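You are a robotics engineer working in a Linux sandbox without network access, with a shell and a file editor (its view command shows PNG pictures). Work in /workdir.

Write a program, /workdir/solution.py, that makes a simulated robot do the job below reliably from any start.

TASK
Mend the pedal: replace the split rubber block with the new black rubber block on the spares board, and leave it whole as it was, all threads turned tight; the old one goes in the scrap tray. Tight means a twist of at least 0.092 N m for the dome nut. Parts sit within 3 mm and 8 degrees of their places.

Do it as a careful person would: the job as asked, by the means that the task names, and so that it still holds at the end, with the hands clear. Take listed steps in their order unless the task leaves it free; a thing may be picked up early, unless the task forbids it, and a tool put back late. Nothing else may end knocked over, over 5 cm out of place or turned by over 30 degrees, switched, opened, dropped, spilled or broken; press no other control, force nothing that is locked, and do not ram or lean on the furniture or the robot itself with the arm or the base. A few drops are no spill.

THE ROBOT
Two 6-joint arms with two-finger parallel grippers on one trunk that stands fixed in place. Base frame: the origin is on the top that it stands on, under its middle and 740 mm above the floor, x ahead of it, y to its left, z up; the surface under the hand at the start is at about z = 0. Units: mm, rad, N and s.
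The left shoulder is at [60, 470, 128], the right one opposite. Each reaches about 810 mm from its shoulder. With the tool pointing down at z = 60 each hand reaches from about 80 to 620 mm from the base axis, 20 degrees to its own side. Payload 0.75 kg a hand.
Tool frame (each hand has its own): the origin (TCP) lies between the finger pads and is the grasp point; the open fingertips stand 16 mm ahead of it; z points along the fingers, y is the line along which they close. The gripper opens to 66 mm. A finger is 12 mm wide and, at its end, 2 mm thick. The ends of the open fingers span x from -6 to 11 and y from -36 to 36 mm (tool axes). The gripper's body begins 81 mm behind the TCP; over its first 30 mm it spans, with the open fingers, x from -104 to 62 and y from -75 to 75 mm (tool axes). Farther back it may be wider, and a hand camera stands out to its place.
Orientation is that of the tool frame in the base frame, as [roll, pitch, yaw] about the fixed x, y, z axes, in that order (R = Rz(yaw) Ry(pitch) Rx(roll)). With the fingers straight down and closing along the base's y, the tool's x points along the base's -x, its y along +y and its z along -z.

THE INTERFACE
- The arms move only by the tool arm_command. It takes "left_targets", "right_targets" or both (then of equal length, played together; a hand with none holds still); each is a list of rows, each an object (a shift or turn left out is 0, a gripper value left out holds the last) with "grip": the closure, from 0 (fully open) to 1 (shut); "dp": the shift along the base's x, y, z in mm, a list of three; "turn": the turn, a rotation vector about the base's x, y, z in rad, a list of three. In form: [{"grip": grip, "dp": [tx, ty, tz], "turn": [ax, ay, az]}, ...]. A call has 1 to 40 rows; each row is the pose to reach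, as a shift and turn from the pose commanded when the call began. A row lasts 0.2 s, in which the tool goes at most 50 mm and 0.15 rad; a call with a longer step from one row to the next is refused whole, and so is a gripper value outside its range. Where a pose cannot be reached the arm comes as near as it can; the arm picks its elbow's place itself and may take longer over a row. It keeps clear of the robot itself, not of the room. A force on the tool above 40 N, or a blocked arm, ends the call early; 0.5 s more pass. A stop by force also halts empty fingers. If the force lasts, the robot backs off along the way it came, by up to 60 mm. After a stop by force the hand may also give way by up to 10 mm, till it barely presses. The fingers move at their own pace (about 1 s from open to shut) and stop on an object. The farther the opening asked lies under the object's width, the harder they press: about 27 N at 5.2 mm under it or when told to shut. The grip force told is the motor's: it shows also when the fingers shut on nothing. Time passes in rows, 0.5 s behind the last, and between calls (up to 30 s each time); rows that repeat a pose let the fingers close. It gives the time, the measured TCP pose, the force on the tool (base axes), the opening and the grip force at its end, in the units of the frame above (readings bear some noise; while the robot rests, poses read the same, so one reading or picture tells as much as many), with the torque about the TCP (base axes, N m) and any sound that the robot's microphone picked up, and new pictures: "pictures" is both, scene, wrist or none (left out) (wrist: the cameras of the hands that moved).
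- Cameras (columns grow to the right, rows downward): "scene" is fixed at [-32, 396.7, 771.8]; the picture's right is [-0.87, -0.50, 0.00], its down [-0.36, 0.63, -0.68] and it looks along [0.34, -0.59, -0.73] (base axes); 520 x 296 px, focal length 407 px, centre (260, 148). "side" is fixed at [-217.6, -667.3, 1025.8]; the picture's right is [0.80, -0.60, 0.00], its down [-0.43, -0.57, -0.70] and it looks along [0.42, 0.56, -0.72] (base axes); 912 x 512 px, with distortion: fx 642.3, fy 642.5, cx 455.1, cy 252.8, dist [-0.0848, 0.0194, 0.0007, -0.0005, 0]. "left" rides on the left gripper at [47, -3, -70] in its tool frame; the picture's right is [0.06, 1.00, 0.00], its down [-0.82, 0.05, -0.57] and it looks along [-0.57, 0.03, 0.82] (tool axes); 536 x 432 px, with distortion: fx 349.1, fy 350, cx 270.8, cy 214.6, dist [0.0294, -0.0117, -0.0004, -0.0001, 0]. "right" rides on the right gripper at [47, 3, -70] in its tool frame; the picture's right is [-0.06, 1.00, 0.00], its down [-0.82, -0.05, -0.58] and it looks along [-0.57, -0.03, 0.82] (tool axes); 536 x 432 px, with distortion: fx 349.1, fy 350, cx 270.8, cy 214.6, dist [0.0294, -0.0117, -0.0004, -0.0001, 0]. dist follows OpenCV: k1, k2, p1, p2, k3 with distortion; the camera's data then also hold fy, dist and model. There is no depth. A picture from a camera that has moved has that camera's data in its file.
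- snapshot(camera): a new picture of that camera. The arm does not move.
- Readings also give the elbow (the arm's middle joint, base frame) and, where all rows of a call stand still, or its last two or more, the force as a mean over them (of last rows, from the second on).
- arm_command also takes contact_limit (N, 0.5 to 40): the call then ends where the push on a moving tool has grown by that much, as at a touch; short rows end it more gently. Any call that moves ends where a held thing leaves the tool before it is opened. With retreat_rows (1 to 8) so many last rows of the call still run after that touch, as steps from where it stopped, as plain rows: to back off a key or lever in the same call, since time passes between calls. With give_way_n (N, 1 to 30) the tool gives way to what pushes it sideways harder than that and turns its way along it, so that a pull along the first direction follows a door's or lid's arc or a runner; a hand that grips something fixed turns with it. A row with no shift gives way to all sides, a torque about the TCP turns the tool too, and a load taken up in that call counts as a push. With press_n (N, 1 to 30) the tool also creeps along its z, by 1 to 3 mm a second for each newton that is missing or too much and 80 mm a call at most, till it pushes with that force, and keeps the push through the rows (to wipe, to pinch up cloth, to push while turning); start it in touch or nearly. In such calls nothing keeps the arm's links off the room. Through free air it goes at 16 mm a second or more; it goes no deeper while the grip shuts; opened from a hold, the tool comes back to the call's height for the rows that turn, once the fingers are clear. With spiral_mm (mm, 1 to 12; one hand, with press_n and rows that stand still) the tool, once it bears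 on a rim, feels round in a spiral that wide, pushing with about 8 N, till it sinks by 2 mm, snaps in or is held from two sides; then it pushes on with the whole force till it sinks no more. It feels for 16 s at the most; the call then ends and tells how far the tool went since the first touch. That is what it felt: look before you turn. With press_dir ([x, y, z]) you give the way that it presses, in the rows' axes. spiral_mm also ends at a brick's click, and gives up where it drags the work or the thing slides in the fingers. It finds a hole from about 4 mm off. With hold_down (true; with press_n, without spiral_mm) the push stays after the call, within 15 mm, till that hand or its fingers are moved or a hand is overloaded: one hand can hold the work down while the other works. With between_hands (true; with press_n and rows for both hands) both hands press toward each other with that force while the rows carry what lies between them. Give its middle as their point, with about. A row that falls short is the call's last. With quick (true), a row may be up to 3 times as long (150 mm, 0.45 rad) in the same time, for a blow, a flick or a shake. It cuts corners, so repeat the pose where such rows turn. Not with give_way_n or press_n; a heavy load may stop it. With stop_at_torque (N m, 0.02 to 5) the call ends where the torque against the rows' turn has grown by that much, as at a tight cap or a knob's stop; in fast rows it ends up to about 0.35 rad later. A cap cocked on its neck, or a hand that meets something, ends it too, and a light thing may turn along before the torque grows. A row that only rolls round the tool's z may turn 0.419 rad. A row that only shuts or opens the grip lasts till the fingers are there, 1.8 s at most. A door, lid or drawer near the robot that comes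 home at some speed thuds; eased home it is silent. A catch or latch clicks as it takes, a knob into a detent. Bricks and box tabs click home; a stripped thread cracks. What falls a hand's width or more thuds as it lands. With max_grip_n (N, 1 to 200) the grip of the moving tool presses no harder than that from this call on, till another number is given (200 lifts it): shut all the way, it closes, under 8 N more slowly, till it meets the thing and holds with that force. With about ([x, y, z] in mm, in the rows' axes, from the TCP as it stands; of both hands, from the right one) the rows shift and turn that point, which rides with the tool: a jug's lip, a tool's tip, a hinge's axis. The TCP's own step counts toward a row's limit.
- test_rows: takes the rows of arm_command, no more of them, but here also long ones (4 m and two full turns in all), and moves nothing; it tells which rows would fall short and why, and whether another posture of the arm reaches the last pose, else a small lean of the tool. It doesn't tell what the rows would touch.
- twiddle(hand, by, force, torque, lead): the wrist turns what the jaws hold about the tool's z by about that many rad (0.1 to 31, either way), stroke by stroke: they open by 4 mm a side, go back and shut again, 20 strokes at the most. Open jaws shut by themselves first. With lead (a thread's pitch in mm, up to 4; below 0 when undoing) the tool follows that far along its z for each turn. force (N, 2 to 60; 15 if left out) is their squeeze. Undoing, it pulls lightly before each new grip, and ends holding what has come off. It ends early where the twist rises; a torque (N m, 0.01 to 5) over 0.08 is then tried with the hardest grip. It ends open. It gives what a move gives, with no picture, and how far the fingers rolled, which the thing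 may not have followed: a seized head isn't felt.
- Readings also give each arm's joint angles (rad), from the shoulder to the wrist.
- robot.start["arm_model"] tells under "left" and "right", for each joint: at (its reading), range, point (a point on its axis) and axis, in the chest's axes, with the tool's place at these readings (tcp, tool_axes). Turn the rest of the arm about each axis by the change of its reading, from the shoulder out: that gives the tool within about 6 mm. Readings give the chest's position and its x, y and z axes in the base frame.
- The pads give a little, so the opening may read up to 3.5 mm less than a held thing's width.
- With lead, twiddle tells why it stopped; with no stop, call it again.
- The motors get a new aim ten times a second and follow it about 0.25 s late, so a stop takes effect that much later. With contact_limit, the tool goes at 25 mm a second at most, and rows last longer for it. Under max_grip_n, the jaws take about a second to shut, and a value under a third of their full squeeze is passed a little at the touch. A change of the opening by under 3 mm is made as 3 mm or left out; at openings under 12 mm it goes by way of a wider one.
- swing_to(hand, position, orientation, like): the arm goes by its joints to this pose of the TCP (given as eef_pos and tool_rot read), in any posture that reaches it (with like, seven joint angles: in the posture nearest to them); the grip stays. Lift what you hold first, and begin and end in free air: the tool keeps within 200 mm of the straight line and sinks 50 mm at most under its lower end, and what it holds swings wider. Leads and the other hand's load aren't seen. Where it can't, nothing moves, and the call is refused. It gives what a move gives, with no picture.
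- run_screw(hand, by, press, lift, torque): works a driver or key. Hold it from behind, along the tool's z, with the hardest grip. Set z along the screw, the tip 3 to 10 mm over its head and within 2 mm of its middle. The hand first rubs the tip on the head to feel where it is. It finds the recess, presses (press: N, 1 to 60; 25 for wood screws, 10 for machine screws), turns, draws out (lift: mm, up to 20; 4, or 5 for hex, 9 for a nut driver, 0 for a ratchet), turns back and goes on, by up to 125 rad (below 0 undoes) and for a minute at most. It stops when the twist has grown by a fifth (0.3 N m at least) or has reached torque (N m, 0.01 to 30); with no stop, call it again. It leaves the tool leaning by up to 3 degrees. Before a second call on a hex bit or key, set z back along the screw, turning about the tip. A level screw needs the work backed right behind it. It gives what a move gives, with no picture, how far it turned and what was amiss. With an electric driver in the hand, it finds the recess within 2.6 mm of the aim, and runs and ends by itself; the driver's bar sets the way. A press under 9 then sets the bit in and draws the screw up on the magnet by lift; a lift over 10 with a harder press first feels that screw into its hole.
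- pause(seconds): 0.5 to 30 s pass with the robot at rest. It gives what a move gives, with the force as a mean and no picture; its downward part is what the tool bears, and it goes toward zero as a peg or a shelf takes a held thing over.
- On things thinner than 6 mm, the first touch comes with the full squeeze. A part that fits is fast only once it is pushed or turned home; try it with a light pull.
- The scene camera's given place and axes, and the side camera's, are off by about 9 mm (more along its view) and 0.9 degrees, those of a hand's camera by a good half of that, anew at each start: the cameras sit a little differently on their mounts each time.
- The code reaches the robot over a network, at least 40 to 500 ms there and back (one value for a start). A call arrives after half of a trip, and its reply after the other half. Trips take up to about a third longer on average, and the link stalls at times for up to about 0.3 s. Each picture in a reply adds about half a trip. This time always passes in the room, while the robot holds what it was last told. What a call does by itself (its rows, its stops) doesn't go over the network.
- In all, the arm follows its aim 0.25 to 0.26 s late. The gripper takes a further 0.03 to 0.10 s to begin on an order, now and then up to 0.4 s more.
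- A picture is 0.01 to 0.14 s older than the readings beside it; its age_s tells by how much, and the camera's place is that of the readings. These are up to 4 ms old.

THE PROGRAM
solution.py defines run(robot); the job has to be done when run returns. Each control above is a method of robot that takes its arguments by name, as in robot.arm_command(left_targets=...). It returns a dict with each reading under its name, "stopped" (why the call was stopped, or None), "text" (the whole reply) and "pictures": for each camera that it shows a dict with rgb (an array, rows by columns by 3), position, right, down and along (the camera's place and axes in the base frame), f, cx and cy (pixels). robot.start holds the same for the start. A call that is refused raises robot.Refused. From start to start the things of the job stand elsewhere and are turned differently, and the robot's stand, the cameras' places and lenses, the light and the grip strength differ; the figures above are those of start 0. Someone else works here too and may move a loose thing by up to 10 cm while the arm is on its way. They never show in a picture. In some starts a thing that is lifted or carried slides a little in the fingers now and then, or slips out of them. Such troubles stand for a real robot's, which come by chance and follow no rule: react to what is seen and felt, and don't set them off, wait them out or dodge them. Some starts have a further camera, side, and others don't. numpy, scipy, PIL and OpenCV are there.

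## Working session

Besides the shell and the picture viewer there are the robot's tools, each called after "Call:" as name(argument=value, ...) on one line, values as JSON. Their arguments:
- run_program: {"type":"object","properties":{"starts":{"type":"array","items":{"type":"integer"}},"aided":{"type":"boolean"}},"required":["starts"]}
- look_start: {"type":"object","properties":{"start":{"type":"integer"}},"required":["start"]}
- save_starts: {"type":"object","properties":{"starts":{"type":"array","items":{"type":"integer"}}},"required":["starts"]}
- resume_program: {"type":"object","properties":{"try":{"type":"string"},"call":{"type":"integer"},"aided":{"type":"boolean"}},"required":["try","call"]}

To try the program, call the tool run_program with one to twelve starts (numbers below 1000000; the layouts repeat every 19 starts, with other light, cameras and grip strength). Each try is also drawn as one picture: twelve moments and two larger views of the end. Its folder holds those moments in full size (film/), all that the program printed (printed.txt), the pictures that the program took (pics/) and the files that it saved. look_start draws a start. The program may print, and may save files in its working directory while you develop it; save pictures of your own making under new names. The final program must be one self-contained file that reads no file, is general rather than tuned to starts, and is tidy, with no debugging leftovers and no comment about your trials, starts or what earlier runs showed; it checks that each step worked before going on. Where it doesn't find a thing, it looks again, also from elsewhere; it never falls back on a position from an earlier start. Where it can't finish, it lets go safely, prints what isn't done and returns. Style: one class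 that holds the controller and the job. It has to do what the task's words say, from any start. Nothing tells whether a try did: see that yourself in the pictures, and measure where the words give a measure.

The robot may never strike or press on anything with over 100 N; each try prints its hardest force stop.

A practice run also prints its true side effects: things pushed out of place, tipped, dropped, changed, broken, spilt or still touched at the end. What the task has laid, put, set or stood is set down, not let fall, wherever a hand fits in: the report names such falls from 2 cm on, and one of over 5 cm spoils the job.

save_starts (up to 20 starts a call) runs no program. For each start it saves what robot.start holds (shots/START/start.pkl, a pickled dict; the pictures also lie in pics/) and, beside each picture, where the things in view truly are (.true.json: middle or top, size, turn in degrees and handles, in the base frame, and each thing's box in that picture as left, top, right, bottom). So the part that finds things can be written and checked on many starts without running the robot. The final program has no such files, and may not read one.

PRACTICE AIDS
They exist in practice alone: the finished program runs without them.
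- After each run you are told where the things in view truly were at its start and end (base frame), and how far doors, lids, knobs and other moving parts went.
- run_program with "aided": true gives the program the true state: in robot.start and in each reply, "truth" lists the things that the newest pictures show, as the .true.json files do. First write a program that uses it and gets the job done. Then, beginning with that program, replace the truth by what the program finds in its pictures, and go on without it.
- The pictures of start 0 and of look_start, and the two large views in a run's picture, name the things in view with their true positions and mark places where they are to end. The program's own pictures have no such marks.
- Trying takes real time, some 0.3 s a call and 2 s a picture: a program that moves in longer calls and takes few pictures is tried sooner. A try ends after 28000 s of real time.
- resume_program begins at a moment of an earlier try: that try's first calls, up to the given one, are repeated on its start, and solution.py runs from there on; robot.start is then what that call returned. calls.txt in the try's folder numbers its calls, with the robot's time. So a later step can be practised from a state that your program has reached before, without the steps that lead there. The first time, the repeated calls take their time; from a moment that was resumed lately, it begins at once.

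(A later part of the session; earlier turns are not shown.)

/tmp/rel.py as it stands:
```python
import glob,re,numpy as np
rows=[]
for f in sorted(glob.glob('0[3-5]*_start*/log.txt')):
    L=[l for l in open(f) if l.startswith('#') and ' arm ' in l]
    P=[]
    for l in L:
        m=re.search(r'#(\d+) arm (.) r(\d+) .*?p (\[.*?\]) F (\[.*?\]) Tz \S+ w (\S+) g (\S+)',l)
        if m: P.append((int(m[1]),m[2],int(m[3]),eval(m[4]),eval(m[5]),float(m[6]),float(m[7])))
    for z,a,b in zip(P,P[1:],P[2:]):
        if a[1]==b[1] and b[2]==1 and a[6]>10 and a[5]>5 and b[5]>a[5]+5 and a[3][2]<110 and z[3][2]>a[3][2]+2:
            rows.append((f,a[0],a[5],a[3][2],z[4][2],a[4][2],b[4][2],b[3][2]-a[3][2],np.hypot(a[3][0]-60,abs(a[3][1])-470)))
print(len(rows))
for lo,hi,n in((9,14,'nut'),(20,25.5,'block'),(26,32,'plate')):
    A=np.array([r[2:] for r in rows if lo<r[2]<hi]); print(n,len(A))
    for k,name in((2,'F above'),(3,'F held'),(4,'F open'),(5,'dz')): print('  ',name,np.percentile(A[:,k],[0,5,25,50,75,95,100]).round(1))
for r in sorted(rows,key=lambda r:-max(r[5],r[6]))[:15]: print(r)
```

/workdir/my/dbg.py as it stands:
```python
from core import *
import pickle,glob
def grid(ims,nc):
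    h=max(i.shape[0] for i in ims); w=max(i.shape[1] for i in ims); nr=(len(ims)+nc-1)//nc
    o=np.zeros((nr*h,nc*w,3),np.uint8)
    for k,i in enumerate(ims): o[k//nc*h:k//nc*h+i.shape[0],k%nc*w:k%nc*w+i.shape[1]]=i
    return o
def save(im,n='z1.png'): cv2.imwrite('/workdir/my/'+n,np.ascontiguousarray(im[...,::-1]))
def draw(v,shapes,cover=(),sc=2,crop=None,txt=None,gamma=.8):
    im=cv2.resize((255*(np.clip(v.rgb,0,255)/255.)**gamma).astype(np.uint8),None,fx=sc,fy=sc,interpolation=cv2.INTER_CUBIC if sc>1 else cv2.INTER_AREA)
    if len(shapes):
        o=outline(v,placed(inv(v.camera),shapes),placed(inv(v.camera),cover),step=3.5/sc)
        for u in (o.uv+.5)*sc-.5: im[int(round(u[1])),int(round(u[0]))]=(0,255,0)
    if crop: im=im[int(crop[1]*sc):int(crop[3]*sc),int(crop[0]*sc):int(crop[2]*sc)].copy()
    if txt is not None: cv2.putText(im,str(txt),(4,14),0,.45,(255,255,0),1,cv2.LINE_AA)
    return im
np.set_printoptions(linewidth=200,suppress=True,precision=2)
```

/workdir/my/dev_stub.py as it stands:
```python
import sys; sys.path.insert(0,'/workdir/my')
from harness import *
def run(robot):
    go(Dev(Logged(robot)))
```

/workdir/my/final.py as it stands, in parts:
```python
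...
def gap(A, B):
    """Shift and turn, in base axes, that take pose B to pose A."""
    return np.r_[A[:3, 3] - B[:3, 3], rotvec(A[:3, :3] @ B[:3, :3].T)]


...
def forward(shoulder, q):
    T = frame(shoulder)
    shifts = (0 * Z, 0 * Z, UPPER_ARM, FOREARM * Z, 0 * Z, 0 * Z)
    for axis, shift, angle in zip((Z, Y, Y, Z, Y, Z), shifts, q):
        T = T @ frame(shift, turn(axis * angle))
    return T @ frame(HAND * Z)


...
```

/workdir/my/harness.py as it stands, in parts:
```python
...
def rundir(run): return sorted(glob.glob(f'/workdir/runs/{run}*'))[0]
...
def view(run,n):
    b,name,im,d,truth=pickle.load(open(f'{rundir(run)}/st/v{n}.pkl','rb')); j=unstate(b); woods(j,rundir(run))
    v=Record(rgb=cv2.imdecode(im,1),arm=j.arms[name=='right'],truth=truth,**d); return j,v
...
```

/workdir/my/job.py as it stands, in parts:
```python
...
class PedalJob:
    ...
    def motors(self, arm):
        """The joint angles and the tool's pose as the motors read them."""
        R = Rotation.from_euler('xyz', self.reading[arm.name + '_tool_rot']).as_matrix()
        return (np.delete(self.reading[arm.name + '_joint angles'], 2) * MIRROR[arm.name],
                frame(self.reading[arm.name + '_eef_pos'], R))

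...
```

```bash
cd /workdir; grep -v "^    fit\|snapshot" runs/060_start4008/log.txt | awk '/^#29[4-9] /{p=1} /^#309 /{exit} p' | cut -c1-330; sed -n 2p runs/060_start4008/log.txt
```

```text
#294 arm l r1  t 547.5 p [369.9, 14.3, 202.3] F [-2.1, 3.7, -3.0] Tz 0.03 w 22.4 g 32.9 q6 2.508 
    go [ 0.31 -0.09 -0.97 -0.02  0.07 -0.06] lag [-3. -7. 11.  1. -7. -1.]
#295 arm l r1  t 548.3 p [370.6, 13.6, 202.3] F [1.0, -2.2, 0.8] Tz -0.03 w 22.4 g 32.9 q6 2.508 
    go [-0.39  0.6  -1.08  0.15  0.29 -0.11] lag [-1. -1. 13. -3. -5.  5.]
#296 arm l r1  t 549.1 p [369.5, 13.7, 200.7] F [2.1, -1.9, 1.4] Tz 0.02 w 22.4 g 32.6 q6 2.503 
    go [ 0.69  0.48  0.64  0.02 -0.04  0.15] lag [ 2.  0. 13. -6.  1.  6.]
#297 arm l r1  t 549.9 p [369.1, 14.5, 201.9] F [-3.2, 3.5, -3.8] Tz 0.03 w 22.4 g 32.5 q6 2.503 
    go [ 1.08 -0.29 -0.49 -0.16 -0.1   0.25] lag [ 5. -2. 12. -3. -7.  1.]
    load 0.67 100 [-0.08 -0.01  0.09 -0.01  0.07 -0.03]
    hover [-1.07  0.35  0.38  0.09  0.11 -0.22]
#299 arm l r13  t 553.4 p [370.0, 14.7, 174.4] F [3.2, -5.6, 1.3] Tz -0.04 w 22.4 g 33.1 q6 2.484 
    lower [-0.08  0.7  -2.11 -0.25  0.22 -0.03] [3.2, -5.6, 1.3]
#300 arm l r11  t 556.2 p [368.9, 14.4, 126.3] F [0.9, -1.2, 1.7] Tz -0.01 w 22.4 g 33.1 q6 2.457 
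    lower [-0.98  0.67  4.94 -0.31 -0.48  0.09] [0.9, -1.2, 1.7]
#301 arm l r7  t 558.2 p [369.6, 13.0, 117.1] F [-1.4, 0.3, 5.3] Tz -0.05 w 22.4 g 32.5 q6 2.45 
    lower [-0.65 -0.57  2.49 -0.17  0.11 -0.11] [-1.4, 0.3, 5.3]
#302 arm l r1  t 559.5 p [370.3, 13.5, 115.8] F [-0.3, 1.2, -0.2] Tz 0.0 w 40.2 g 0.1 q6 2.449 
#303 arm l r5  t 561.0 p [370.6, 23.3, 144.3] F [0.9, -0.3, -1.4] Tz -0.02 w 40.2 g 0.1 q6 2.459 
    pedal 0.69 331 [-0.77 -0.03 -0.66 -0.14  0.01 -0.09]
STEP 8 put_on ['end plate'] after call 304 t 561.0
    grasp end plate left [ 0. -0.  0.] [ 0.   0.  19.2]
#305 arm l r40  t 570.3 p [98.8, 158.4, 165.7] F [-0.1, -0.4, 1.5] Tz 0.01 w 40.2 g 0.1 q6 -0.176 
#306 arm l r5  t 571.9 p [99.5, 158.6, 79.8] F [-0.6, 0.2, 1.3] Tz -0.02 w 40.2 g 0.0 q6 -0.168 
#307 arm l r1  t 572.6 p [98.8, 158.1, 69.6] F [1.0, -2.7, -0.2] Tz 0.0 w 40.2 g 0.0 q6 -0.159 
    go [ 0.09 -0.3   0.12 -0.19 -0.17  0.22] lag [-13. -17.  46.  16. -81. -22.]
#277 arm l r2 {'press_n': 4, 'spiral_mm': 3, 'press_dir': [0, 0, -1]} t 532.1 p [368.8, 14.0, 121.5] F [0.2, -1.2, -1.4] Tz -0.03 w 22.4 g 33.1 q6 2.417 !! the left tool went since the first touch: [-0.2, 1.1, -71.9] / stopped in row 2 (left hand): it sank and bears again, or is held from two sides; the commanded pose is now the measured one
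```

```bash
cd /workdir/my; cat > t56.py <<'E'
from harness import *
import sys
for run in sys.argv[1:]:
    print(run)
    for n in sorted(int(f.split('/v')[-1][:-4]) for f in glob.glob(rundir(run)+'/st/v[0-9]*.pkl')):
        j,v=view(run,n); a=v.arm; q,T=j.motors(a); g=gap(forward(a.shoulder,a.aim),T)
        print(n,T[:3,3].round(),'q3 %.2f q6 %.2f'%(q[2],q[5]),g[:3].round(1),(g[3:]*1e3).round(),'play',a.play[1:3].round(1),'model',gap(forward(a.shoulder,q),T)[:3].round(1))
E
python t56.py 055_start4008 060_start4008
```

```text
055_start4008
277 [369.  35. 219.] q3 0.87 q6 -2.47 [-2.   4.9 24.3] [-39. -28.   1.] play [-1.  1.] model [ 0.5  0.  -0.5]
280 [370.  13. 218.] q3 0.67 q6 -2.52 [-1.  -1.3  8.1] [-15. -15.  -3.] play [ 1. -1.] model [ 0.5 -0.1 -0.5]
283 [369.  14. 202.] q3 0.78 q6 -2.52 [-0.5  3.1 29.2] [-45. -30.   2.] play [-1. -1.] model [ 0.2 -0.2 -0. ]
289 [369.  24. 144.] q3 1.07 q6 -2.46 [ 1.9  0.5 28.5] [-38. -36.   6.] play [-1. -1.] model [ 0.1 -0.4 -0.4]
293 [ 99. 157.  69.] q3 2.08 q6 0.15 [1.1 0.3 0.5] [-2.  1.  7.] play [1. 1.] model [-0.1  0.2 -0.3]
295 [100. 158.  44.] q3 2.11 q6 0.15 [ 1.1 -0.8  0.3] [-8.  2. -0.] play [1. 1.] model [ 0.2  0.3 -0.2]
297 [101. 156.  19.] q3 2.14 q6 0.15 [ 1.2 -0.5 -0.3] [-6. -2.  9.] play [1. 1.] model [-0.  -0.2  0.1]
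303 [369.  47. 176.] q3 0.62 q6 0.62 [ 0.   2.5 26. ] [-48. -30.  -2.] play [-1.  1.] model [ 0.1 -0.3 -0.2]
308 [366.  44. 161.] q3 0.76 q6 0.61 [-0.2 -0.1 15.4] [-31. -20.   4.] play [0.1 1. ] model [-0.2  0.  -0.4]
312 [367.  44. 162.] q3 0.75 q6 0.61 [1.4 0.2 5.7] [ -8. -15.   4.] play [0.9 1. ] model [ 0.  -0.  -0.6]
317 [367.  45. 165.] q3 0.76 q6 0.61 [-0.9  1.  25.6] [-44. -34.  -5.] play [-1.  1.] model [-0.1  0.1 -0.1]
322 [366.  45. 178.] q3 0.70 q6 0.61 [1.9 0.6 7.6] [-12. -10.   1.] play [ 1. -1.] model [-0.   0.2 -0.3]
060_start4008
280 [368.  37. 216.] q3 0.88 q6 -2.47 [-1.9  5.8 10.8] [-12. -14.   1.] play [-1.  1.] model [-0.3 -0.7  0.2]
283 [371.  14. 218.] q3 0.69 q6 -2.52 [-1.8 -0.7 -4.8] [ 3.  6. -4.] play [ 1. -1.] model [ 0.1 -0.1 -0.2]
288 [369.  14. 203.] q3 0.79 q6 -2.51 [-2.4 -0.2  0.8] [-2. -2. -6.] play [ 0.6 -1. ] model [ 0.  -0.3  0.4]
293 [371.  15. 199.] q3 0.80 q6 -2.50 [-1.6 -0.6 -0.6] [ 2. -1. -0.] play [ 1. -1.] model [ 0.2 -0.3  0.3]
298 [369.  14. 202.] q3 0.79 q6 -2.50 [ 1.2  0.9 -2.5] [-0.  5.  3.] play [ 1.  -0.9] model [-0.3 -0.6  0.1]
304 [371.  23. 144.] q3 1.06 q6 -2.46 [ 1.9  1.4 16. ] [-20. -20.   0.] play [-1. -1.] model [-0.2 -0.5 -0.7]
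308 [ 99. 158.  70.] q3 2.08 q6 0.16 [-0.8 -0.7 -6.9] [-47. -24.   2.] play [-0.2  1. ] model [ 0.1  0.2 -0.3]
311 [ 99. 157.  43.] q3 2.12 q6 0.15 [ 1.3 -3.3 -9.6] [-29. -18.   2.] play [ 1. -1.] model [ 0.1 -0.6  0.4]
315 [101. 157.  19.] q3 2.15 q6 0.15 [ -1.1  -4.7 -11.5] [-35. -19.   5.] play [ 1.  -0.3] model [-0.   0.  -0.2]
323 [368.  46. 177.] q3 0.61 q6 0.62 [-2.2  0.9 16.4] [-66. -48.   2.] play [-1. -1.] model [ 0.6  0.4 -0.6]
326 [368.  45. 163.] q3 0.65 q6 0.61 [-0.7 -1.2 -8.8] [-23. -23.   6.] play [1.  0.8] model [0.5 0.1 0.5]
331 [370.  42. 178.] q3 0.57 q6 0.61 [-1.3  0.7 13.8] [-64. -52.   6.] play [-1. -1.] model [ 0.3  0.4 -0.5]
```

```bash
cd /workdir; cp my/dev_stub.py solution.py
```

```text
(no output)
```

Call:
run_program(starts=[5013,5014,5015,5016,5017,5018,5019,5020])

```text
start 5013: the program ran to its end; ended at 919 s after 519 calls; force stops 0; side effects: none; picture: runs/061_start5013/film.png
truly, at the start (base frame, mm): pedal holder middle [139.0, 115.0, 67.0], turned -120.0 degrees; black rubber block middle [157.0, 144.0, 88.0], turned -120.0 degrees; black rubber block middle [322.0, 344.0, 33.0], turned -40.0 degrees; pedal end plate middle [139.0, 115.0, 126.0], turned -120.0 degrees; dome nut middle [157.0, 144.0, 132.0], turned -120.0 degrees; dome nut middle [122.0, 85.0, 132.0], turned -120.0 degrees; split rubber block middle [122.0, 85.0, 88.0], turned -120.0 degrees; scrap tray top [196.0, -78.0, 4.0], turned -78.0 degrees; folded orange t-shirt middle [310.0, 557.0, 31.0], turned -89.0 degrees; folded blue shorts middle [311.0, -360.0, 24.0], turned -89.0 degrees; folded orange t-shirt middle [318.0, 562.0, 10.0], turned -91.0 degrees; spares board middle [220.0, 308.0, 16.0], turned -90.0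 degrees; folded blue shorts middle [317.0, -354.0, 8.0], turned -91.0 degrees; blue shorts middle [572.0, 516.0, 34.0], its own corners (two of the hem, then the upper outer ends) [[523.0, 525.0, 1.0], [530.0, 406.0, 1.0], [638.0, 394.0, 4.0], [664.0, 543.0, 3.0]], the middle of its top edge [592.0, 438.0, 1.0], 18% lying open; pedal leaflet middle [479.0, 105.0, 133.0], turned -84.0 degrees
truly, at the end (base frame, mm): pedal holder middle [139.0, 115.0, 67.0], turned -120.0 degrees; black rubber block middle [157.0, 144.0, 88.0], turned -121.0 degrees; black rubber block middle [123.0, 86.0, 88.0], turned 150.0 degrees; pedal end plate middle [139.0, 114.0, 127.0], turned -121.0 degrees; dome nut middle [157.0, 144.0, 132.0], turned 34.0 degrees; dome nut middle [122.0, 85.0, 132.0], turned -148.0 degrees; split rubber block middle [196.0, -76.0, 37.0], turned 102.0 degrees; scrap tray top [196.0, -79.0, 4.0], turned -78.0 degrees; folded blue shorts middle [311.0, -360.0, 24.0], turned -89.0 degrees; folded blue shorts middle [317.0, -354.0, 8.0], turned -91.0 degrees; folded orange t-shirt middle [310.0, 557.0, 31.0], turned -89.0 degrees; spares board middle [220.0, 308.0, 16.0], turned -90.0 degrees; folded orange t-shirt middle [318.0, 562.0, 10.0], turned -91.0 degrees; blue shorts middle [572.0, 516.0, 34.0], its own corners (two of the hem, then the upper outer ends) [[523.0, 525.0, 1.0], [530.0, 406.0, 1.0], [638.0, 394.0, 4.0], [664.0, 543.0, 3.0]], the middle of its top edge [592.0, 438.0, 1.0], 18% lying open; pedal leaflet middle [479.0, 105.0, 133.0], turned -84.0 degrees; orange t-shirt middle [584.0, -255.0, 35.0], its own corners (two of the hem, then the upper outer ends) [[503.0, -250.0, 2.0], [579.0, -232.0, 1.0], [600.0, -353.0, 1.0], [523.0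, -182.0, 3.0]], the middle of its top edge [676.0, -307.0, 2.0], 17% lying open
The second dome nut is tight at about 0.17 N m.
The first dome nut is tight at about 0.19 N m.
The pedal is mended.

start 5014: the program ran to its end; ended at 1021 s after 497 calls; force stops 0; side effects: none; picture: runs/061_start5014/film.png
truly, at the start (base frame, mm): pedal holder middle [348.0, 9.0, 67.0], turned -79.0 degrees; black rubber block middle [342.0, 42.0, 88.0], turned -79.0 degrees; black rubber block middle [282.0, 145.0, 45.0], turned 86.0 degrees; pedal end plate middle [348.0, 9.0, 126.0], turned -79.0 degrees; dome nut middle [342.0, 42.0, 132.0], turned -79.0 degrees; dome nut middle [354.0, -24.0, 132.0], turned -79.0 degrees; split rubber block middle [354.0, -24.0, 88.0], turned -79.0 degrees; scrap tray top [263.0, -171.0, 4.0], turned -104.0 degrees; scrap tray middle [263.0, -171.0, 15.0], turned -104.0 degrees; spares board middle [282.0, 221.0, 16.0], turned -97.0 degrees; pedal leaflet middle [554.0, -3.0, 133.0], turned -91.0 degrees; folded orange t-shirt middle [360.0, 457.0, 31.0], turned -89.0 degrees; folded orange t-shirt middle [368.0, 462.0, 10.0], turned -91.0 degrees; folded blue shorts middle [361.0, -460.0, 24.0], turned -89.0 degrees; folded blue shorts middle [367.0, -454.0, 8.0], turned -91.0 degrees
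truly, at the end (base frame, mm): pedal holder middle [348.0, 9.0, 67.0], turned -79.0 degrees; black rubber block middle [341.0, 43.0, 88.0], turned -80.0 degrees; black rubber block middle [354.0, -24.0, 88.0], turned -79.0 degrees; pedal end plate middle [347.0, 9.0, 126.0], turned -79.0 degrees; dome nut middle [341.0, 43.0, 132.0], turned -28.0 degrees; dome nut middle [354.0, -24.0, 132.0], turned -135.0 degrees; split rubber block middle [261.0, -172.0, 37.0], turned 32.0 degrees; scrap tray top [263.0, -171.0, 4.0], turned -104.0 degrees; folded orange t-shirt middle [360.0, 457.0, 31.0], turned -89.0 degrees; folded blue shorts middle [361.0, -460.0, 24.0], turned -89.0 degrees; folded blue shorts middle [367.0, -454.0, 8.0], turned -91.0 degrees; folded orange t-shirt middle [368.0, 462.0, 10.0], turned -91.0 degrees; spares board middle [282.0, 221.0, 16.0], turned -97.0 degrees; scrap tray middle [263.0, -171.0, 15.0], turned -104.0 degrees; blue shorts middle [622.0, 416.0, 34.0], its own corners (two of the hem, then the upper outer ends) [[573.0, 425.0, 1.0], [580.0, 306.0, 1.0], [688.0, 294.0, 4.0], [714.0, 443.0, 3.0]], the middle of its top edge [642.0, 338.0, 1.0], 18% lying open; orange t-shirt middle [634.0, -355.0, 35.0], its own corners (two of the hem, then the upper outer ends) [[553.0, -350.0, 2.0], [629.0, -332.0, 1.0], [650.0, -453.0, 1.0], [573.0, -282.0, 3.0]], the middle of its top edge [726.0, -407.0, 2.0], 17% lying open
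The second dome nut is tight at about 0.20 N m.
The first dome nut is tight at about 0.19 N m.
The pedal is mended.

start 5015: the program ran to its end; ended at 1259 s after 647 calls; force stops 0; side effects: none; picture: runs/061_start5015/film.png
truly, at the start (base frame, mm): pedal holder middle [360.0, 34.0, 67.0], turned -87.0 degrees; black rubber block middle [358.0, 68.0, 88.0], turned -87.0 degrees; black rubber block middle [315.0, 190.0, 45.0], turned -128.0 degrees; pedal end plate middle [360.0, 34.0, 126.0], turned -87.0 degrees; dome nut middle [358.0, 68.0, 132.0], turned -87.0 degrees; dome nut middle [362.0, 0.0, 132.0], turned -87.0 degrees; split rubber block middle [362.0, 0.0, 88.0], turned -87.0 degrees; scrap tray top [245.0, -137.0, 4.0], turned -92.0 degrees; scrap tray middle [245.0, -137.0, 15.0], turned -92.0 degrees; spares board middle [268.0, 223.0, 16.0], turned -84.0 degrees; pedal leaflet middle [542.0, 20.0, 133.0], turned -89.0 degrees; folded orange t-shirt middle [359.0, 457.0, 31.0], turned -89.0 degrees; folded orange t-shirt middle [368.0, 462.0, 10.0], turned -91.0 degrees
truly, at the end (base frame, mm): pedal holder middle [360.0, 33.0, 67.0], turned -88.0 degrees; black rubber block middle [359.0, 67.0, 88.0], turned -88.0 degrees; black rubber block middle [362.0, -1.0, 88.0], turned 93.0 degrees; pedal end plate middle [360.0, 32.0, 126.0], turned -88.0 degrees; dome nut middle [359.0, 67.0, 132.0], turned -86.0 degrees; dome nut middle [362.0, -1.0, 132.0], turned 63.0 degrees; split rubber block middle [244.0, -132.0, 37.0], turned 44.0 degrees; scrap tray top [245.0, -137.0, 4.0], turned -92.0 degrees; folded orange t-shirt middle [359.0, 457.0, 31.0], turned -89.0 degrees; folded blue shorts middle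 [361.0, -460.0, 24.0], turned -89.0 degrees; folded blue shorts middle [367.0, -454.0, 8.0], turned -91.0 degrees; folded orange t-shirt middle [368.0, 462.0, 10.0], turned -91.0 degrees; spares board middle [268.0, 223.0, 16.0], turned -84.0 degrees; scrap tray middle [245.0, -137.0, 15.0], turned -92.0 degrees; blue shorts middle [622.0, 417.0, 34.0], its own corners (two of the hem, then the upper outer ends) [[573.0, 425.0, 1.0], [580.0, 306.0, 1.0], [687.0, 295.0, 4.0], [713.0, 443.0, 3.0]], the middle of its top edge [642.0, 338.0, 1.0], 18% lying open; orange t-shirt middle [634.0, -355.0, 35.0], its own corners (two of the hem, then the upper outer ends) [[553.0, -350.0, 2.0], [629.0, -332.0, 1.0], [650.0, -453.0, 1.0], [573.0, -282.0, 3.0]], the middle of its top edge [726.0, -407.0, 2.0], 17% lying open
The second dome nut is tight at about 0.24 N m.
The first dome nut is tight at about 0.15 N m.
The pedal is mended.

start 5016: the program ran to its end; ended at 589 s after 262 calls; force stops 0; side effects: none; picture: runs/061_start5016/film.png
truly, at the start (base frame, mm): pedal holder middle [328.0, 15.0, 67.0], turned -75.0 degrees; black rubber block middle [319.0, 48.0, 88.0], turned -75.0 degrees; black rubber block middle [365.0, 123.0, 33.0], turned -129.0 degrees; pedal end plate middle [328.0, 15.0, 126.0], turned -75.0 degrees; dome nut middle [319.0, 48.0, 132.0], turned -75.0 degrees; dome nut middle [337.0, -18.0, 132.0], turned -75.0 degrees; split rubber block middle [337.0, -18.0, 88.0], turned -75.0 degrees; scrap tray top [281.0, -191.0, 4.0], turned -92.0 degrees; scrap tray middle [281.0, -191.0, 15.0], turned -92.0 degrees; spares board middle [252.0, 207.0, 16.0], turned -88.0 degrees; pedal leaflet middle [537.0,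 -6.0, 133.0], turned -87.0 degrees; folded blue shorts middle [361.0, -460.0, 24.0], turned -89.0 degrees; folded blue shorts middle [367.0, -454.0, 8.0], turned -91.0 degrees; folded orange t-shirt middle [359.0, 457.0, 31.0], turned -89.0 degrees; folded orange t-shirt middle [368.0, 462.0, 10.0], turned -91.0 degrees
truly, at the end (base frame, mm): pedal holder middle [328.0, 15.0, 67.0], turned -75.0 degrees; black rubber block middle [319.0, 48.0, 88.0], turned -75.0 degrees; black rubber block middle [365.0, 123.0, 33.0], turned -129.0 degrees; pedal end plate middle [283.0, 401.0, 47.0], turned -18.0 degrees; dome nut middle [115.0, 98.0, 8.0], turned 28.0 degrees; dome nut middle [158.0, 1.0, 8.0], turned -90.0 degrees; split rubber block middle [337.0, -18.0, 88.0], turned -75.0 degrees; scrap tray top [281.0, -191.0, 4.0], turned -92.0 degrees; folded orange t-shirt middle [360.0, 458.0, 31.0], turned -89.0 degrees; folded blue shorts middle [361.0, -460.0, 24.0], turned -89.0 degrees; folded blue shorts middle [367.0, -454.0, 8.0], turned -91.0 degrees; spares board middle [252.0, 207.0, 16.0], turned -88.0 degrees; scrap tray middle [281.0, -191.0, 15.0], turned -92.0 degrees; blue shorts middle [622.0, 417.0, 34.0], its own corners (two of the hem, then the upper outer ends) [[573.0, 425.0, 1.0], [580.0, 306.0, 1.0], [687.0, 295.0, 4.0], [713.0, 443.0, 3.0]], the middle of its top edge [642.0, 338.0, 1.0], 18% lying open; orange t-shirt middle [634.0, -355.0, 35.0], its own corners (two of the hem, then the upper outer ends) [[553.0, -350.0, 2.0], [629.0, -332.0, 1.0], [650.0, -453.0, 1.0], [573.0, -282.0, 3.0]], the middle of its top edge [726.0, -407.0, 2.0], 17% lying open
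Trouble: there is no room for the end plate.
Trouble: there is no room for the end plate.
Trouble: there is no room for the end plate.
Trouble: there is no room for the end plate.
Trouble: there is no room for the end plate.
Trouble: there is no room for the end plate.
Trouble: there is no room for the end plate.
Trouble: there is no room for the end plate.
Trouble: there is no room for the end plate.
Trouble: there is no room for the end plate.
Not done: take off the end plate; put the split block in the tray; fit the new block; fit the end plate; fasten the second nut; fasten the first nut.

start 5017: the program ran to its end; ended at 984 s after 512 calls; force stops 0; side effects: none; picture: runs/061_start5017/film.png
truly, at the start (base frame, mm): pedal holder middle [182.0, 14.0, 67.0], turned -64.0 degrees; black rubber block middle [167.0, 45.0, 88.0], turned -64.0 degrees; black rubber block middle [385.0, 148.0, 33.0], turned -15.0 degrees; pedal end plate middle [182.0, 14.0, 126.0], turned -64.0 degrees; dome nut middle [167.0, 45.0, 132.0], turned -64.0 degrees; dome nut middle [197.0, -16.0, 132.0], turned -64.0 degrees; split rubber block middle [197.0, -16.0, 88.0], turned -64.0 degrees; scrap tray top [273.0, -174.0, 4.0], turned -100.0 degrees; scrap tray middle [273.0, -174.0, 15.0], turned -100.0 degrees; spares board middle [277.0, 221.0, 16.0], turned -85.0 degrees; pedal leaflet middle [534.0, 38.0, 133.0], turned -93.0 degrees; folded orange t-shirt middle [359.0, 457.0, 31.0], turned -89.0 degrees
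truly, at the end (base frame, mm): pedal holder middle [182.0, 14.0, 67.0], turned -65.0 degrees; black rubber block middle [167.0, 45.0, 88.0], turned -65.0 degrees; black rubber block middle [197.0, -16.0, 88.0], turned 26.0 degrees; pedal end plate middle [182.0, 14.0, 126.0], turned -65.0 degrees; dome nut middle [167.0, 45.0, 132.0], turned -176.0 degrees; dome nut middle [197.0, -16.0, 132.0], turned 18.0 degrees; split rubber block middle [271.0, -175.0, 37.0], turned -145.0 degrees; scrap tray top [273.0, -174.0, 4.0], turned -100.0 degrees; folded orange t-shirt middle [359.0, 457.0, 31.0], turned -89.0 degrees; folded blue shorts middle [361.0, -460.0, 24.0], turned -89.0 degrees; folded blue shorts middle [367.0, -454.0, 8.0], turned -91.0 degrees; folded orange t-shirt middle [368.0, 462.0, 10.0], turned -91.0 degrees; spares board middle [277.0, 221.0, 16.0], turned -85.0 degrees; scrap tray middle [273.0, -174.0, 15.0], turned -100.0 degrees; blue shorts middle [622.0, 417.0, 34.0], its own corners (two of the hem, then the upper outer ends) [[573.0, 425.0, 1.0], [580.0, 306.0, 1.0], [687.0, 295.0, 4.0], [713.0, 443.0, 3.0]], the middle of its top edge [642.0, 338.0, 1.0], 18% lying open; orange t-shirt middle [634.0, -355.0, 35.0], its own corners (two of the hem, then the upper outer ends) [[553.0, -350.0, 2.0], [629.0, -332.0, 1.0], [650.0, -453.0, 1.0], [573.0, -282.0, 3.0]], the middle of its top edge [726.0, -407.0, 2.0], 17% lying open
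The second dome nut is tight at about 0.17 N m.
The first dome nut is tight at about 0.21 N m.
The pedal is mended.

start 5018: the program ran to its end; ended at 1270 s after 626 calls; force stops 1, the hardest at 42 N; side effects: none; picture: runs/061_start5018/film.png
truly, at the start (base frame, mm): pedal holder middle [347.0, -36.0, 67.0], turned -113.0 degrees; black rubber block middle [360.0, -4.0, 88.0], turned -113.0 degrees; black rubber block middle [226.0, 148.0, 45.0], turned 156.0 degrees; pedal end plate middle [347.0, -36.0, 126.0], turned -113.0 degrees; dome nut middle [360.0, -4.0, 132.0], turned -113.0 degrees; dome nut middle [334.0, -67.0, 132.0], turned -113.0 degrees; split rubber block middle [334.0, -67.0, 88.0], turned -113.0 degrees; scrap tray top [257.0, -227.0, 4.0], turned -101.0 degrees; scrap tray middle [257.0, -227.0, 15.0], turned -101.0 degrees; spares board middle [259.0, 160.0, 16.0], turned -95.0 degrees; pedal leaflet middle [550.0, -23.0, 133.0], turned -90.0 degrees; folded blue shorts middle [361.0, -510.0, 24.0], turned -89.0 degrees; folded blue shorts middle [367.0, -504.0, 8.0], turned -91.0 degrees; folded orange t-shirt middle [359.0, 407.0, 31.0], turned -89.0 degrees; folded orange t-shirt middle [368.0, 412.0, 10.0], turned -91.0 degrees
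truly, at the end (base frame, mm): pedal holder middle [347.0, -36.0, 67.0], turned -113.0 degrees; black rubber block middle [360.0, -5.0, 88.0], turned -114.0 degrees; black rubber block middle [333.0, -68.0, 88.0], turned 157.0 degrees; pedal end plate middle [347.0, -37.0, 126.0], turned -112.0 degrees; dome nut middle [360.0, -5.0, 132.0], turned -160.0 degrees; dome nut middle [334.0, -67.0, 132.0], turned 176.0 degrees; split rubber block middle [258.0, -225.0, 37.0], turned -147.0 degrees; scrap tray top [257.0, -227.0, 4.0], turned -101.0 degrees; folded orange t-shirt middle [359.0, 407.0, 31.0], turned -89.0 degrees; folded blue shorts middle [361.0, -510.0, 24.0], turned -89.0 degrees; folded orange t-shirt middle [368.0, 412.0, 10.0], turned -91.0 degrees; folded blue shorts middle [367.0, -504.0, 8.0], turned -91.0 degrees; scrap tray middle [257.0, -227.0, 15.0], turned -101.0 degrees; spares board middle [259.0, 160.0, 16.0], turned -95.0 degrees; orange t-shirt middle [634.0, -405.0, 35.0], its own corners (two of the hem, then the upper outer ends) [[554.0, -400.0, 2.0], [629.0, -382.0, 1.0], [651.0, -503.0, 1.0], [573.0, -332.0, 3.0]], the middle of its top edge [726.0, -457.0, 2.0], 17% lying open; blue shorts middle [622.0, 367.0, 34.0], its own corners (two of the hem, then the upper outer ends) [[573.0, 375.0, 1.0], [580.0, 256.0, 1.0], [687.0, 245.0, 4.0], [713.0, 393.0, 3.0]], the middle of its top edge [642.0, 288.0, 1.0], 18% lying open
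Trouble: the right arm was stopped: stopped in row 10 (right hand): the force on the tool passed its limit at 42 N (the readings are from after the stop); the commanded pose is now the measured one.
The second dome nut is tight at about 0.15 N m.
The first dome nut is tight at about 0.27 N m.
The pedal is mended.

start 5019: the program ran to its end; ended at 1026 s after 522 calls; force stops 0; side effects: none; picture: runs/061_start5019/film.png
truly, at the start (base frame, mm): pedal holder middle [337.0, 12.0, 67.0], turned -89.0 degrees; black rubber block middle [336.0, 46.0, 88.0], turned -89.0 degrees; black rubber block middle [207.0, 70.0, 33.0], turned -92.0 degrees; pedal end plate middle [337.0, 12.0, 126.0], turned -89.0 degrees; dome nut middle [336.0, 46.0, 132.0], turned -89.0 degrees; dome nut middle [337.0, -22.0, 132.0], turned -89.0 degrees; split rubber block middle [337.0, -22.0, 88.0], turned -89.0 degrees; scrap tray top [250.0, -177.0, 4.0], turned -121.0 degrees; scrap tray middle [250.0, -177.0, 15.0], turned -121.0 degrees; spares board middle [248.0, 198.0, 16.0], turned -83.0 degrees; pedal leaflet middle [541.0, 5.0, 133.0], turned -91.0 degrees; folded blue shorts middle [361.0, -460.0, 24.0], turned -89.0 degrees; folded blue shorts middle [367.0, -454.0, 8.0], turned -91.0 degrees
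truly, at the end (base frame, mm): pedal holder middle [337.0, 12.0, 67.0], turned -89.0 degrees; black rubber block middle [336.0, 46.0, 88.0], turned -89.0 degrees; black rubber block middle [337.0, -23.0, 88.0], turned -90.0 degrees; pedal end plate middle [337.0, 12.0, 127.0], turned -89.0 degrees; dome nut middle [454.0, 238.0, 8.0], turned 116.0 degrees; dome nut middle [197.0, -16.0, 8.0], turned -44.0 degrees; split rubber block middle [247.0, -176.0, 37.0], turned -166.0 degrees; scrap tray top [250.0, -177.0, 4.0], turned -121.0 degrees; folded orange t-shirt middle [359.0, 457.0, 31.0], turned -89.0 degrees; folded blue shorts middle [361.0, -460.0, 24.0], turned -89.0 degrees; folded blue shorts middle [367.0, -454.0, 8.0], turned -91.0 degrees; spares board middle [248.0, 198.0, 16.0], turned -83.0 degrees; scrap tray middle [250.0, -177.0, 15.0], turned -121.0 degrees; blue shorts middle [622.0, 417.0, 34.0], its own corners (two of the hem, then the upper outer ends) [[573.0, 425.0, 1.0], [580.0, 306.0, 1.0], [687.0, 295.0, 4.0], [713.0, 443.0, 3.0]], the middle of its top edge [642.0, 338.0, 1.0], 18% lying open; orange t-shirt middle [634.0, -355.0, 35.0], its own corners (two of the hem, then the upper outer ends) [[553.0, -350.0, 2.0], [629.0, -332.0, 1.0], [650.0, -453.0, 1.0], [573.0, -282.0, 3.0]], the middle of its top edge [726.0, -407.0, 2.0], 17% lying open
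Trouble: the second dome nut is not where it was.
Trouble: the second dome nut is not to be seen.
Trouble: the second dome nut is not to be seen.
Trouble: the second dome nut is not to be seen.
Trouble: the second dome nut is not to be seen.
Trouble: the second dome nut is not to be seen.
Trouble: the second dome nut is not to be seen.
Not done: fasten the second nut; fasten the first nut.

start 5020: the program ran to its end; ended at 965 s after 513 calls; force stops 0; side effects: none; picture: runs/061_start5020/film.png
truly, at the start (base frame, mm): pedal holder middle [243.0, 34.0, 67.0], turned -91.0 degrees; black rubber block middle [243.0, 68.0, 88.0], turned -91.0 degrees; black rubber block middle [364.0, 129.0, 33.0], turned 45.0 degrees; pedal end plate middle [243.0, 34.0, 126.0], turned -91.0 degrees; dome nut middle [243.0, 68.0, 132.0], turned -91.0 degrees; dome nut middle [242.0, 0.0, 132.0], turned -91.0 degrees; split rubber block middle [242.0, 0.0, 88.0], turned -91.0 degrees; scrap tray top [290.0, -138.0, 4.0], turned -80.0 degrees; scrap tray middle [290.0, -138.0, 15.0], turned -80.0 degrees; spares board middle [243.0, 216.0, 16.0], turned -83.0 degrees; pedal leaflet middle [538.0, -9.0, 133.0], turned -82.0 degrees; folded orange t-shirt middle [360.0, 457.0, 31.0], turned -89.0 degrees; folded orange t-shirt middle [368.0, 462.0, 10.0], turned -91.0 degrees
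truly, at the end (base frame, mm): pedal holder middle [243.0, 34.0, 67.0], turned -91.0 degrees; black rubber block middle [243.0, 68.0, 88.0], turned -91.0 degrees; black rubber block middle [243.0, 0.0, 88.0], turned 90.0 degrees; pedal end plate middle [242.0, 34.0, 126.0], turned -90.0 degrees; dome nut middle [243.0, 68.0, 132.0], turned -75.0 degrees; dome nut middle [243.0, 0.0, 132.0], turned 21.0 degrees; split rubber block middle [290.0, -140.0, 37.0], turned -126.0 degrees; scrap tray top [290.0, -138.0, 4.0], turned -80.0 degrees; folded orange t-shirt middle [360.0, 457.0, 31.0], turned -89.0 degrees; folded blue shorts middle [361.0, -460.0, 24.0], turned -89.0 degrees; folded blue shorts middle [367.0, -454.0, 8.0], turned -91.0 degrees; folded orange t-shirt middle [368.0, 462.0, 10.0], turned -91.0 degrees; spares board middle [243.0, 216.0, 16.0], turned -83.0 degrees; scrap tray middle [290.0, -138.0, 15.0], turned -80.0 degrees; blue shorts middle [622.0, 416.0, 34.0], its own corners (two of the hem, then the upper outer ends) [[573.0, 425.0, 1.0], [580.0, 306.0, 1.0], [688.0, 294.0, 4.0], [714.0, 443.0, 3.0]], the middle of its top edge [642.0, 338.0, 1.0], 18% lying open; orange t-shirt middle [634.0, -355.0, 35.0], its own corners (two of the hem, then the upper outer ends) [[553.0, -350.0, 2.0], [629.0, -332.0, 1.0], [650.0, -453.0, 1.0], [573.0, -282.0, 3.0]], the middle of its top edge [726.0, -407.0, 2.0], 17% lying open
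The second dome nut is tight at about 0.26 N m.
The first dome nut is tight at about 0.17 N m.
The pedal is mended.
```

```bash
cd /workdir; cp my/old/final_049.py solution.py; cd runs; for d in 061_*; do echo "$d max lag $(grep -o 'lag \[.*' $d/log.txt | tr -d 'lag[]' | awk '{for(i=1;i<=NF;i++){a=$i<0?-$i:$i; if(a>m[i])m[i]=a}} END{print m[1],m[2],m[3],m[4],m[5],m[6]}') presses $(grep -c press_n $d/log.txt) unstopped $(grep press_n $d/log.txt | grep -vc 'measured one')"; done; sed -i "s/0\[3-5\]\*_start/06[1-9]*_start/" /tmp/rel.py; python /tmp/rel.py | head -22
```

```text
061_start5013 max lag 17. 57 29. 30 41 27. presses 1 unstopped 0
061_start5014 max lag 8 55 51 9. 28. 16. presses 0 unstopped 0
061_start5015 max lag 13. 118 178. 30 146 30. presses 3 unstopped 1
061_start5016 max lag 7 62 29 9. 16 9 presses 0 unstopped 0
061_start5017 max lag 8 66 65. 16. 74 18. presses 1 unstopped 1
061_start5018 max lag 14. 99 139. 26 118 40. presses 3 unstopped 0
061_start5019 max lag 8. 64 32 9 20 9. presses 0 unstopped 0
061_start5020 max lag 14 76 83. 21 74 27. presses 2 unstopped 1
15
nut 4
   F above [-2.3 -2.1 -1.3 -0.8 -0.5 -0.3 -0.2]
   F held [0.1 0.3 0.9 3.  5.4 6.7 7. ]
   F open [-0.7 -0.6 -0.2  0.   0.2  0.4  0.4]
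   dz [-0.6 -0.6 -0.4 -0.3 -0.3 -0.2 -0.2]
block 6
   F above [-2.5 -2.2 -1.1  0.8  3.   5.2  5.8]
   F held [ 0.8  2.1  6.   6.8  7.6 14.5 16.8]
   F open [-1.6 -1.4 -0.6 -0.6 -0.2 -0.1 -0.1]
   dz [-3.9 -3.6 -2.6 -1.7 -0.7 -0.1  0. ]
plate 5
   F above [-1.9 -1.8 -1.4 -0.6 -0.2  0.9  1.2]
   F held [1.9 2.1 2.9 3.4 3.5 4.4 4.6]
   F open [-1.6 -1.5 -0.9 -0.4 -0.4  0.2  0.3]
   dz [-0.9 -0.8 -0.3 -0.3 -0.1  0.7  0.9]
('061_start5013/log.txt', 274, 22.8, 107.3, 5.8, 16.8, -0.1, -3.8999999999999915, np.float64(376.8299616537942))
('061_start5019/log.txt', 284, 22.4, 109.1, 3.4, 7.6, -1.6, -2.5, np.float64(528.5151369639284))
('061_start5019/log.txt', 239, 22.4, 61.1, -1.4, 7.5, -0.6, -0.8999999999999986, np.float64(351.69766845971554))
('061_start5013/log.txt', 194, 11.2, 17.8, -0.6, 7.0, 0.1, -0.1999999999999993, np.float64(421.57974334638044))
('061_start5017/log.txt', 264, 22.7, 109.0, 1.7, 6.2, -0.6, -0.5999999999999943, np.float64(480.5319240175412))
('061_start5020/log.txt', 233, 22.3, 60.5, -0.1, 6.0, -0.1, -2.6000000000000014, np.float64(408.84826036073576))
```

```bash
cd /workdir; ls; ls runs | tail -20; wc -l my/core.py my/job.py my/final.py
```

```text
my
pics
runs
shots
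solution.py
start0
052_start4010
053_start4010
054_start201
054_start4008
054_start4009
054_start4010
055_start4008
056_start4008
057_start4008
058_start4008
059_start4008
060_start4008
061_start5013
061_start5014
061_start5015
061_start5016
061_start5017
061_start5018
061_start5019
061_start5020
   521 my/core.py
  1211 my/job.py
  1718 my/final.py
  3450 total
```

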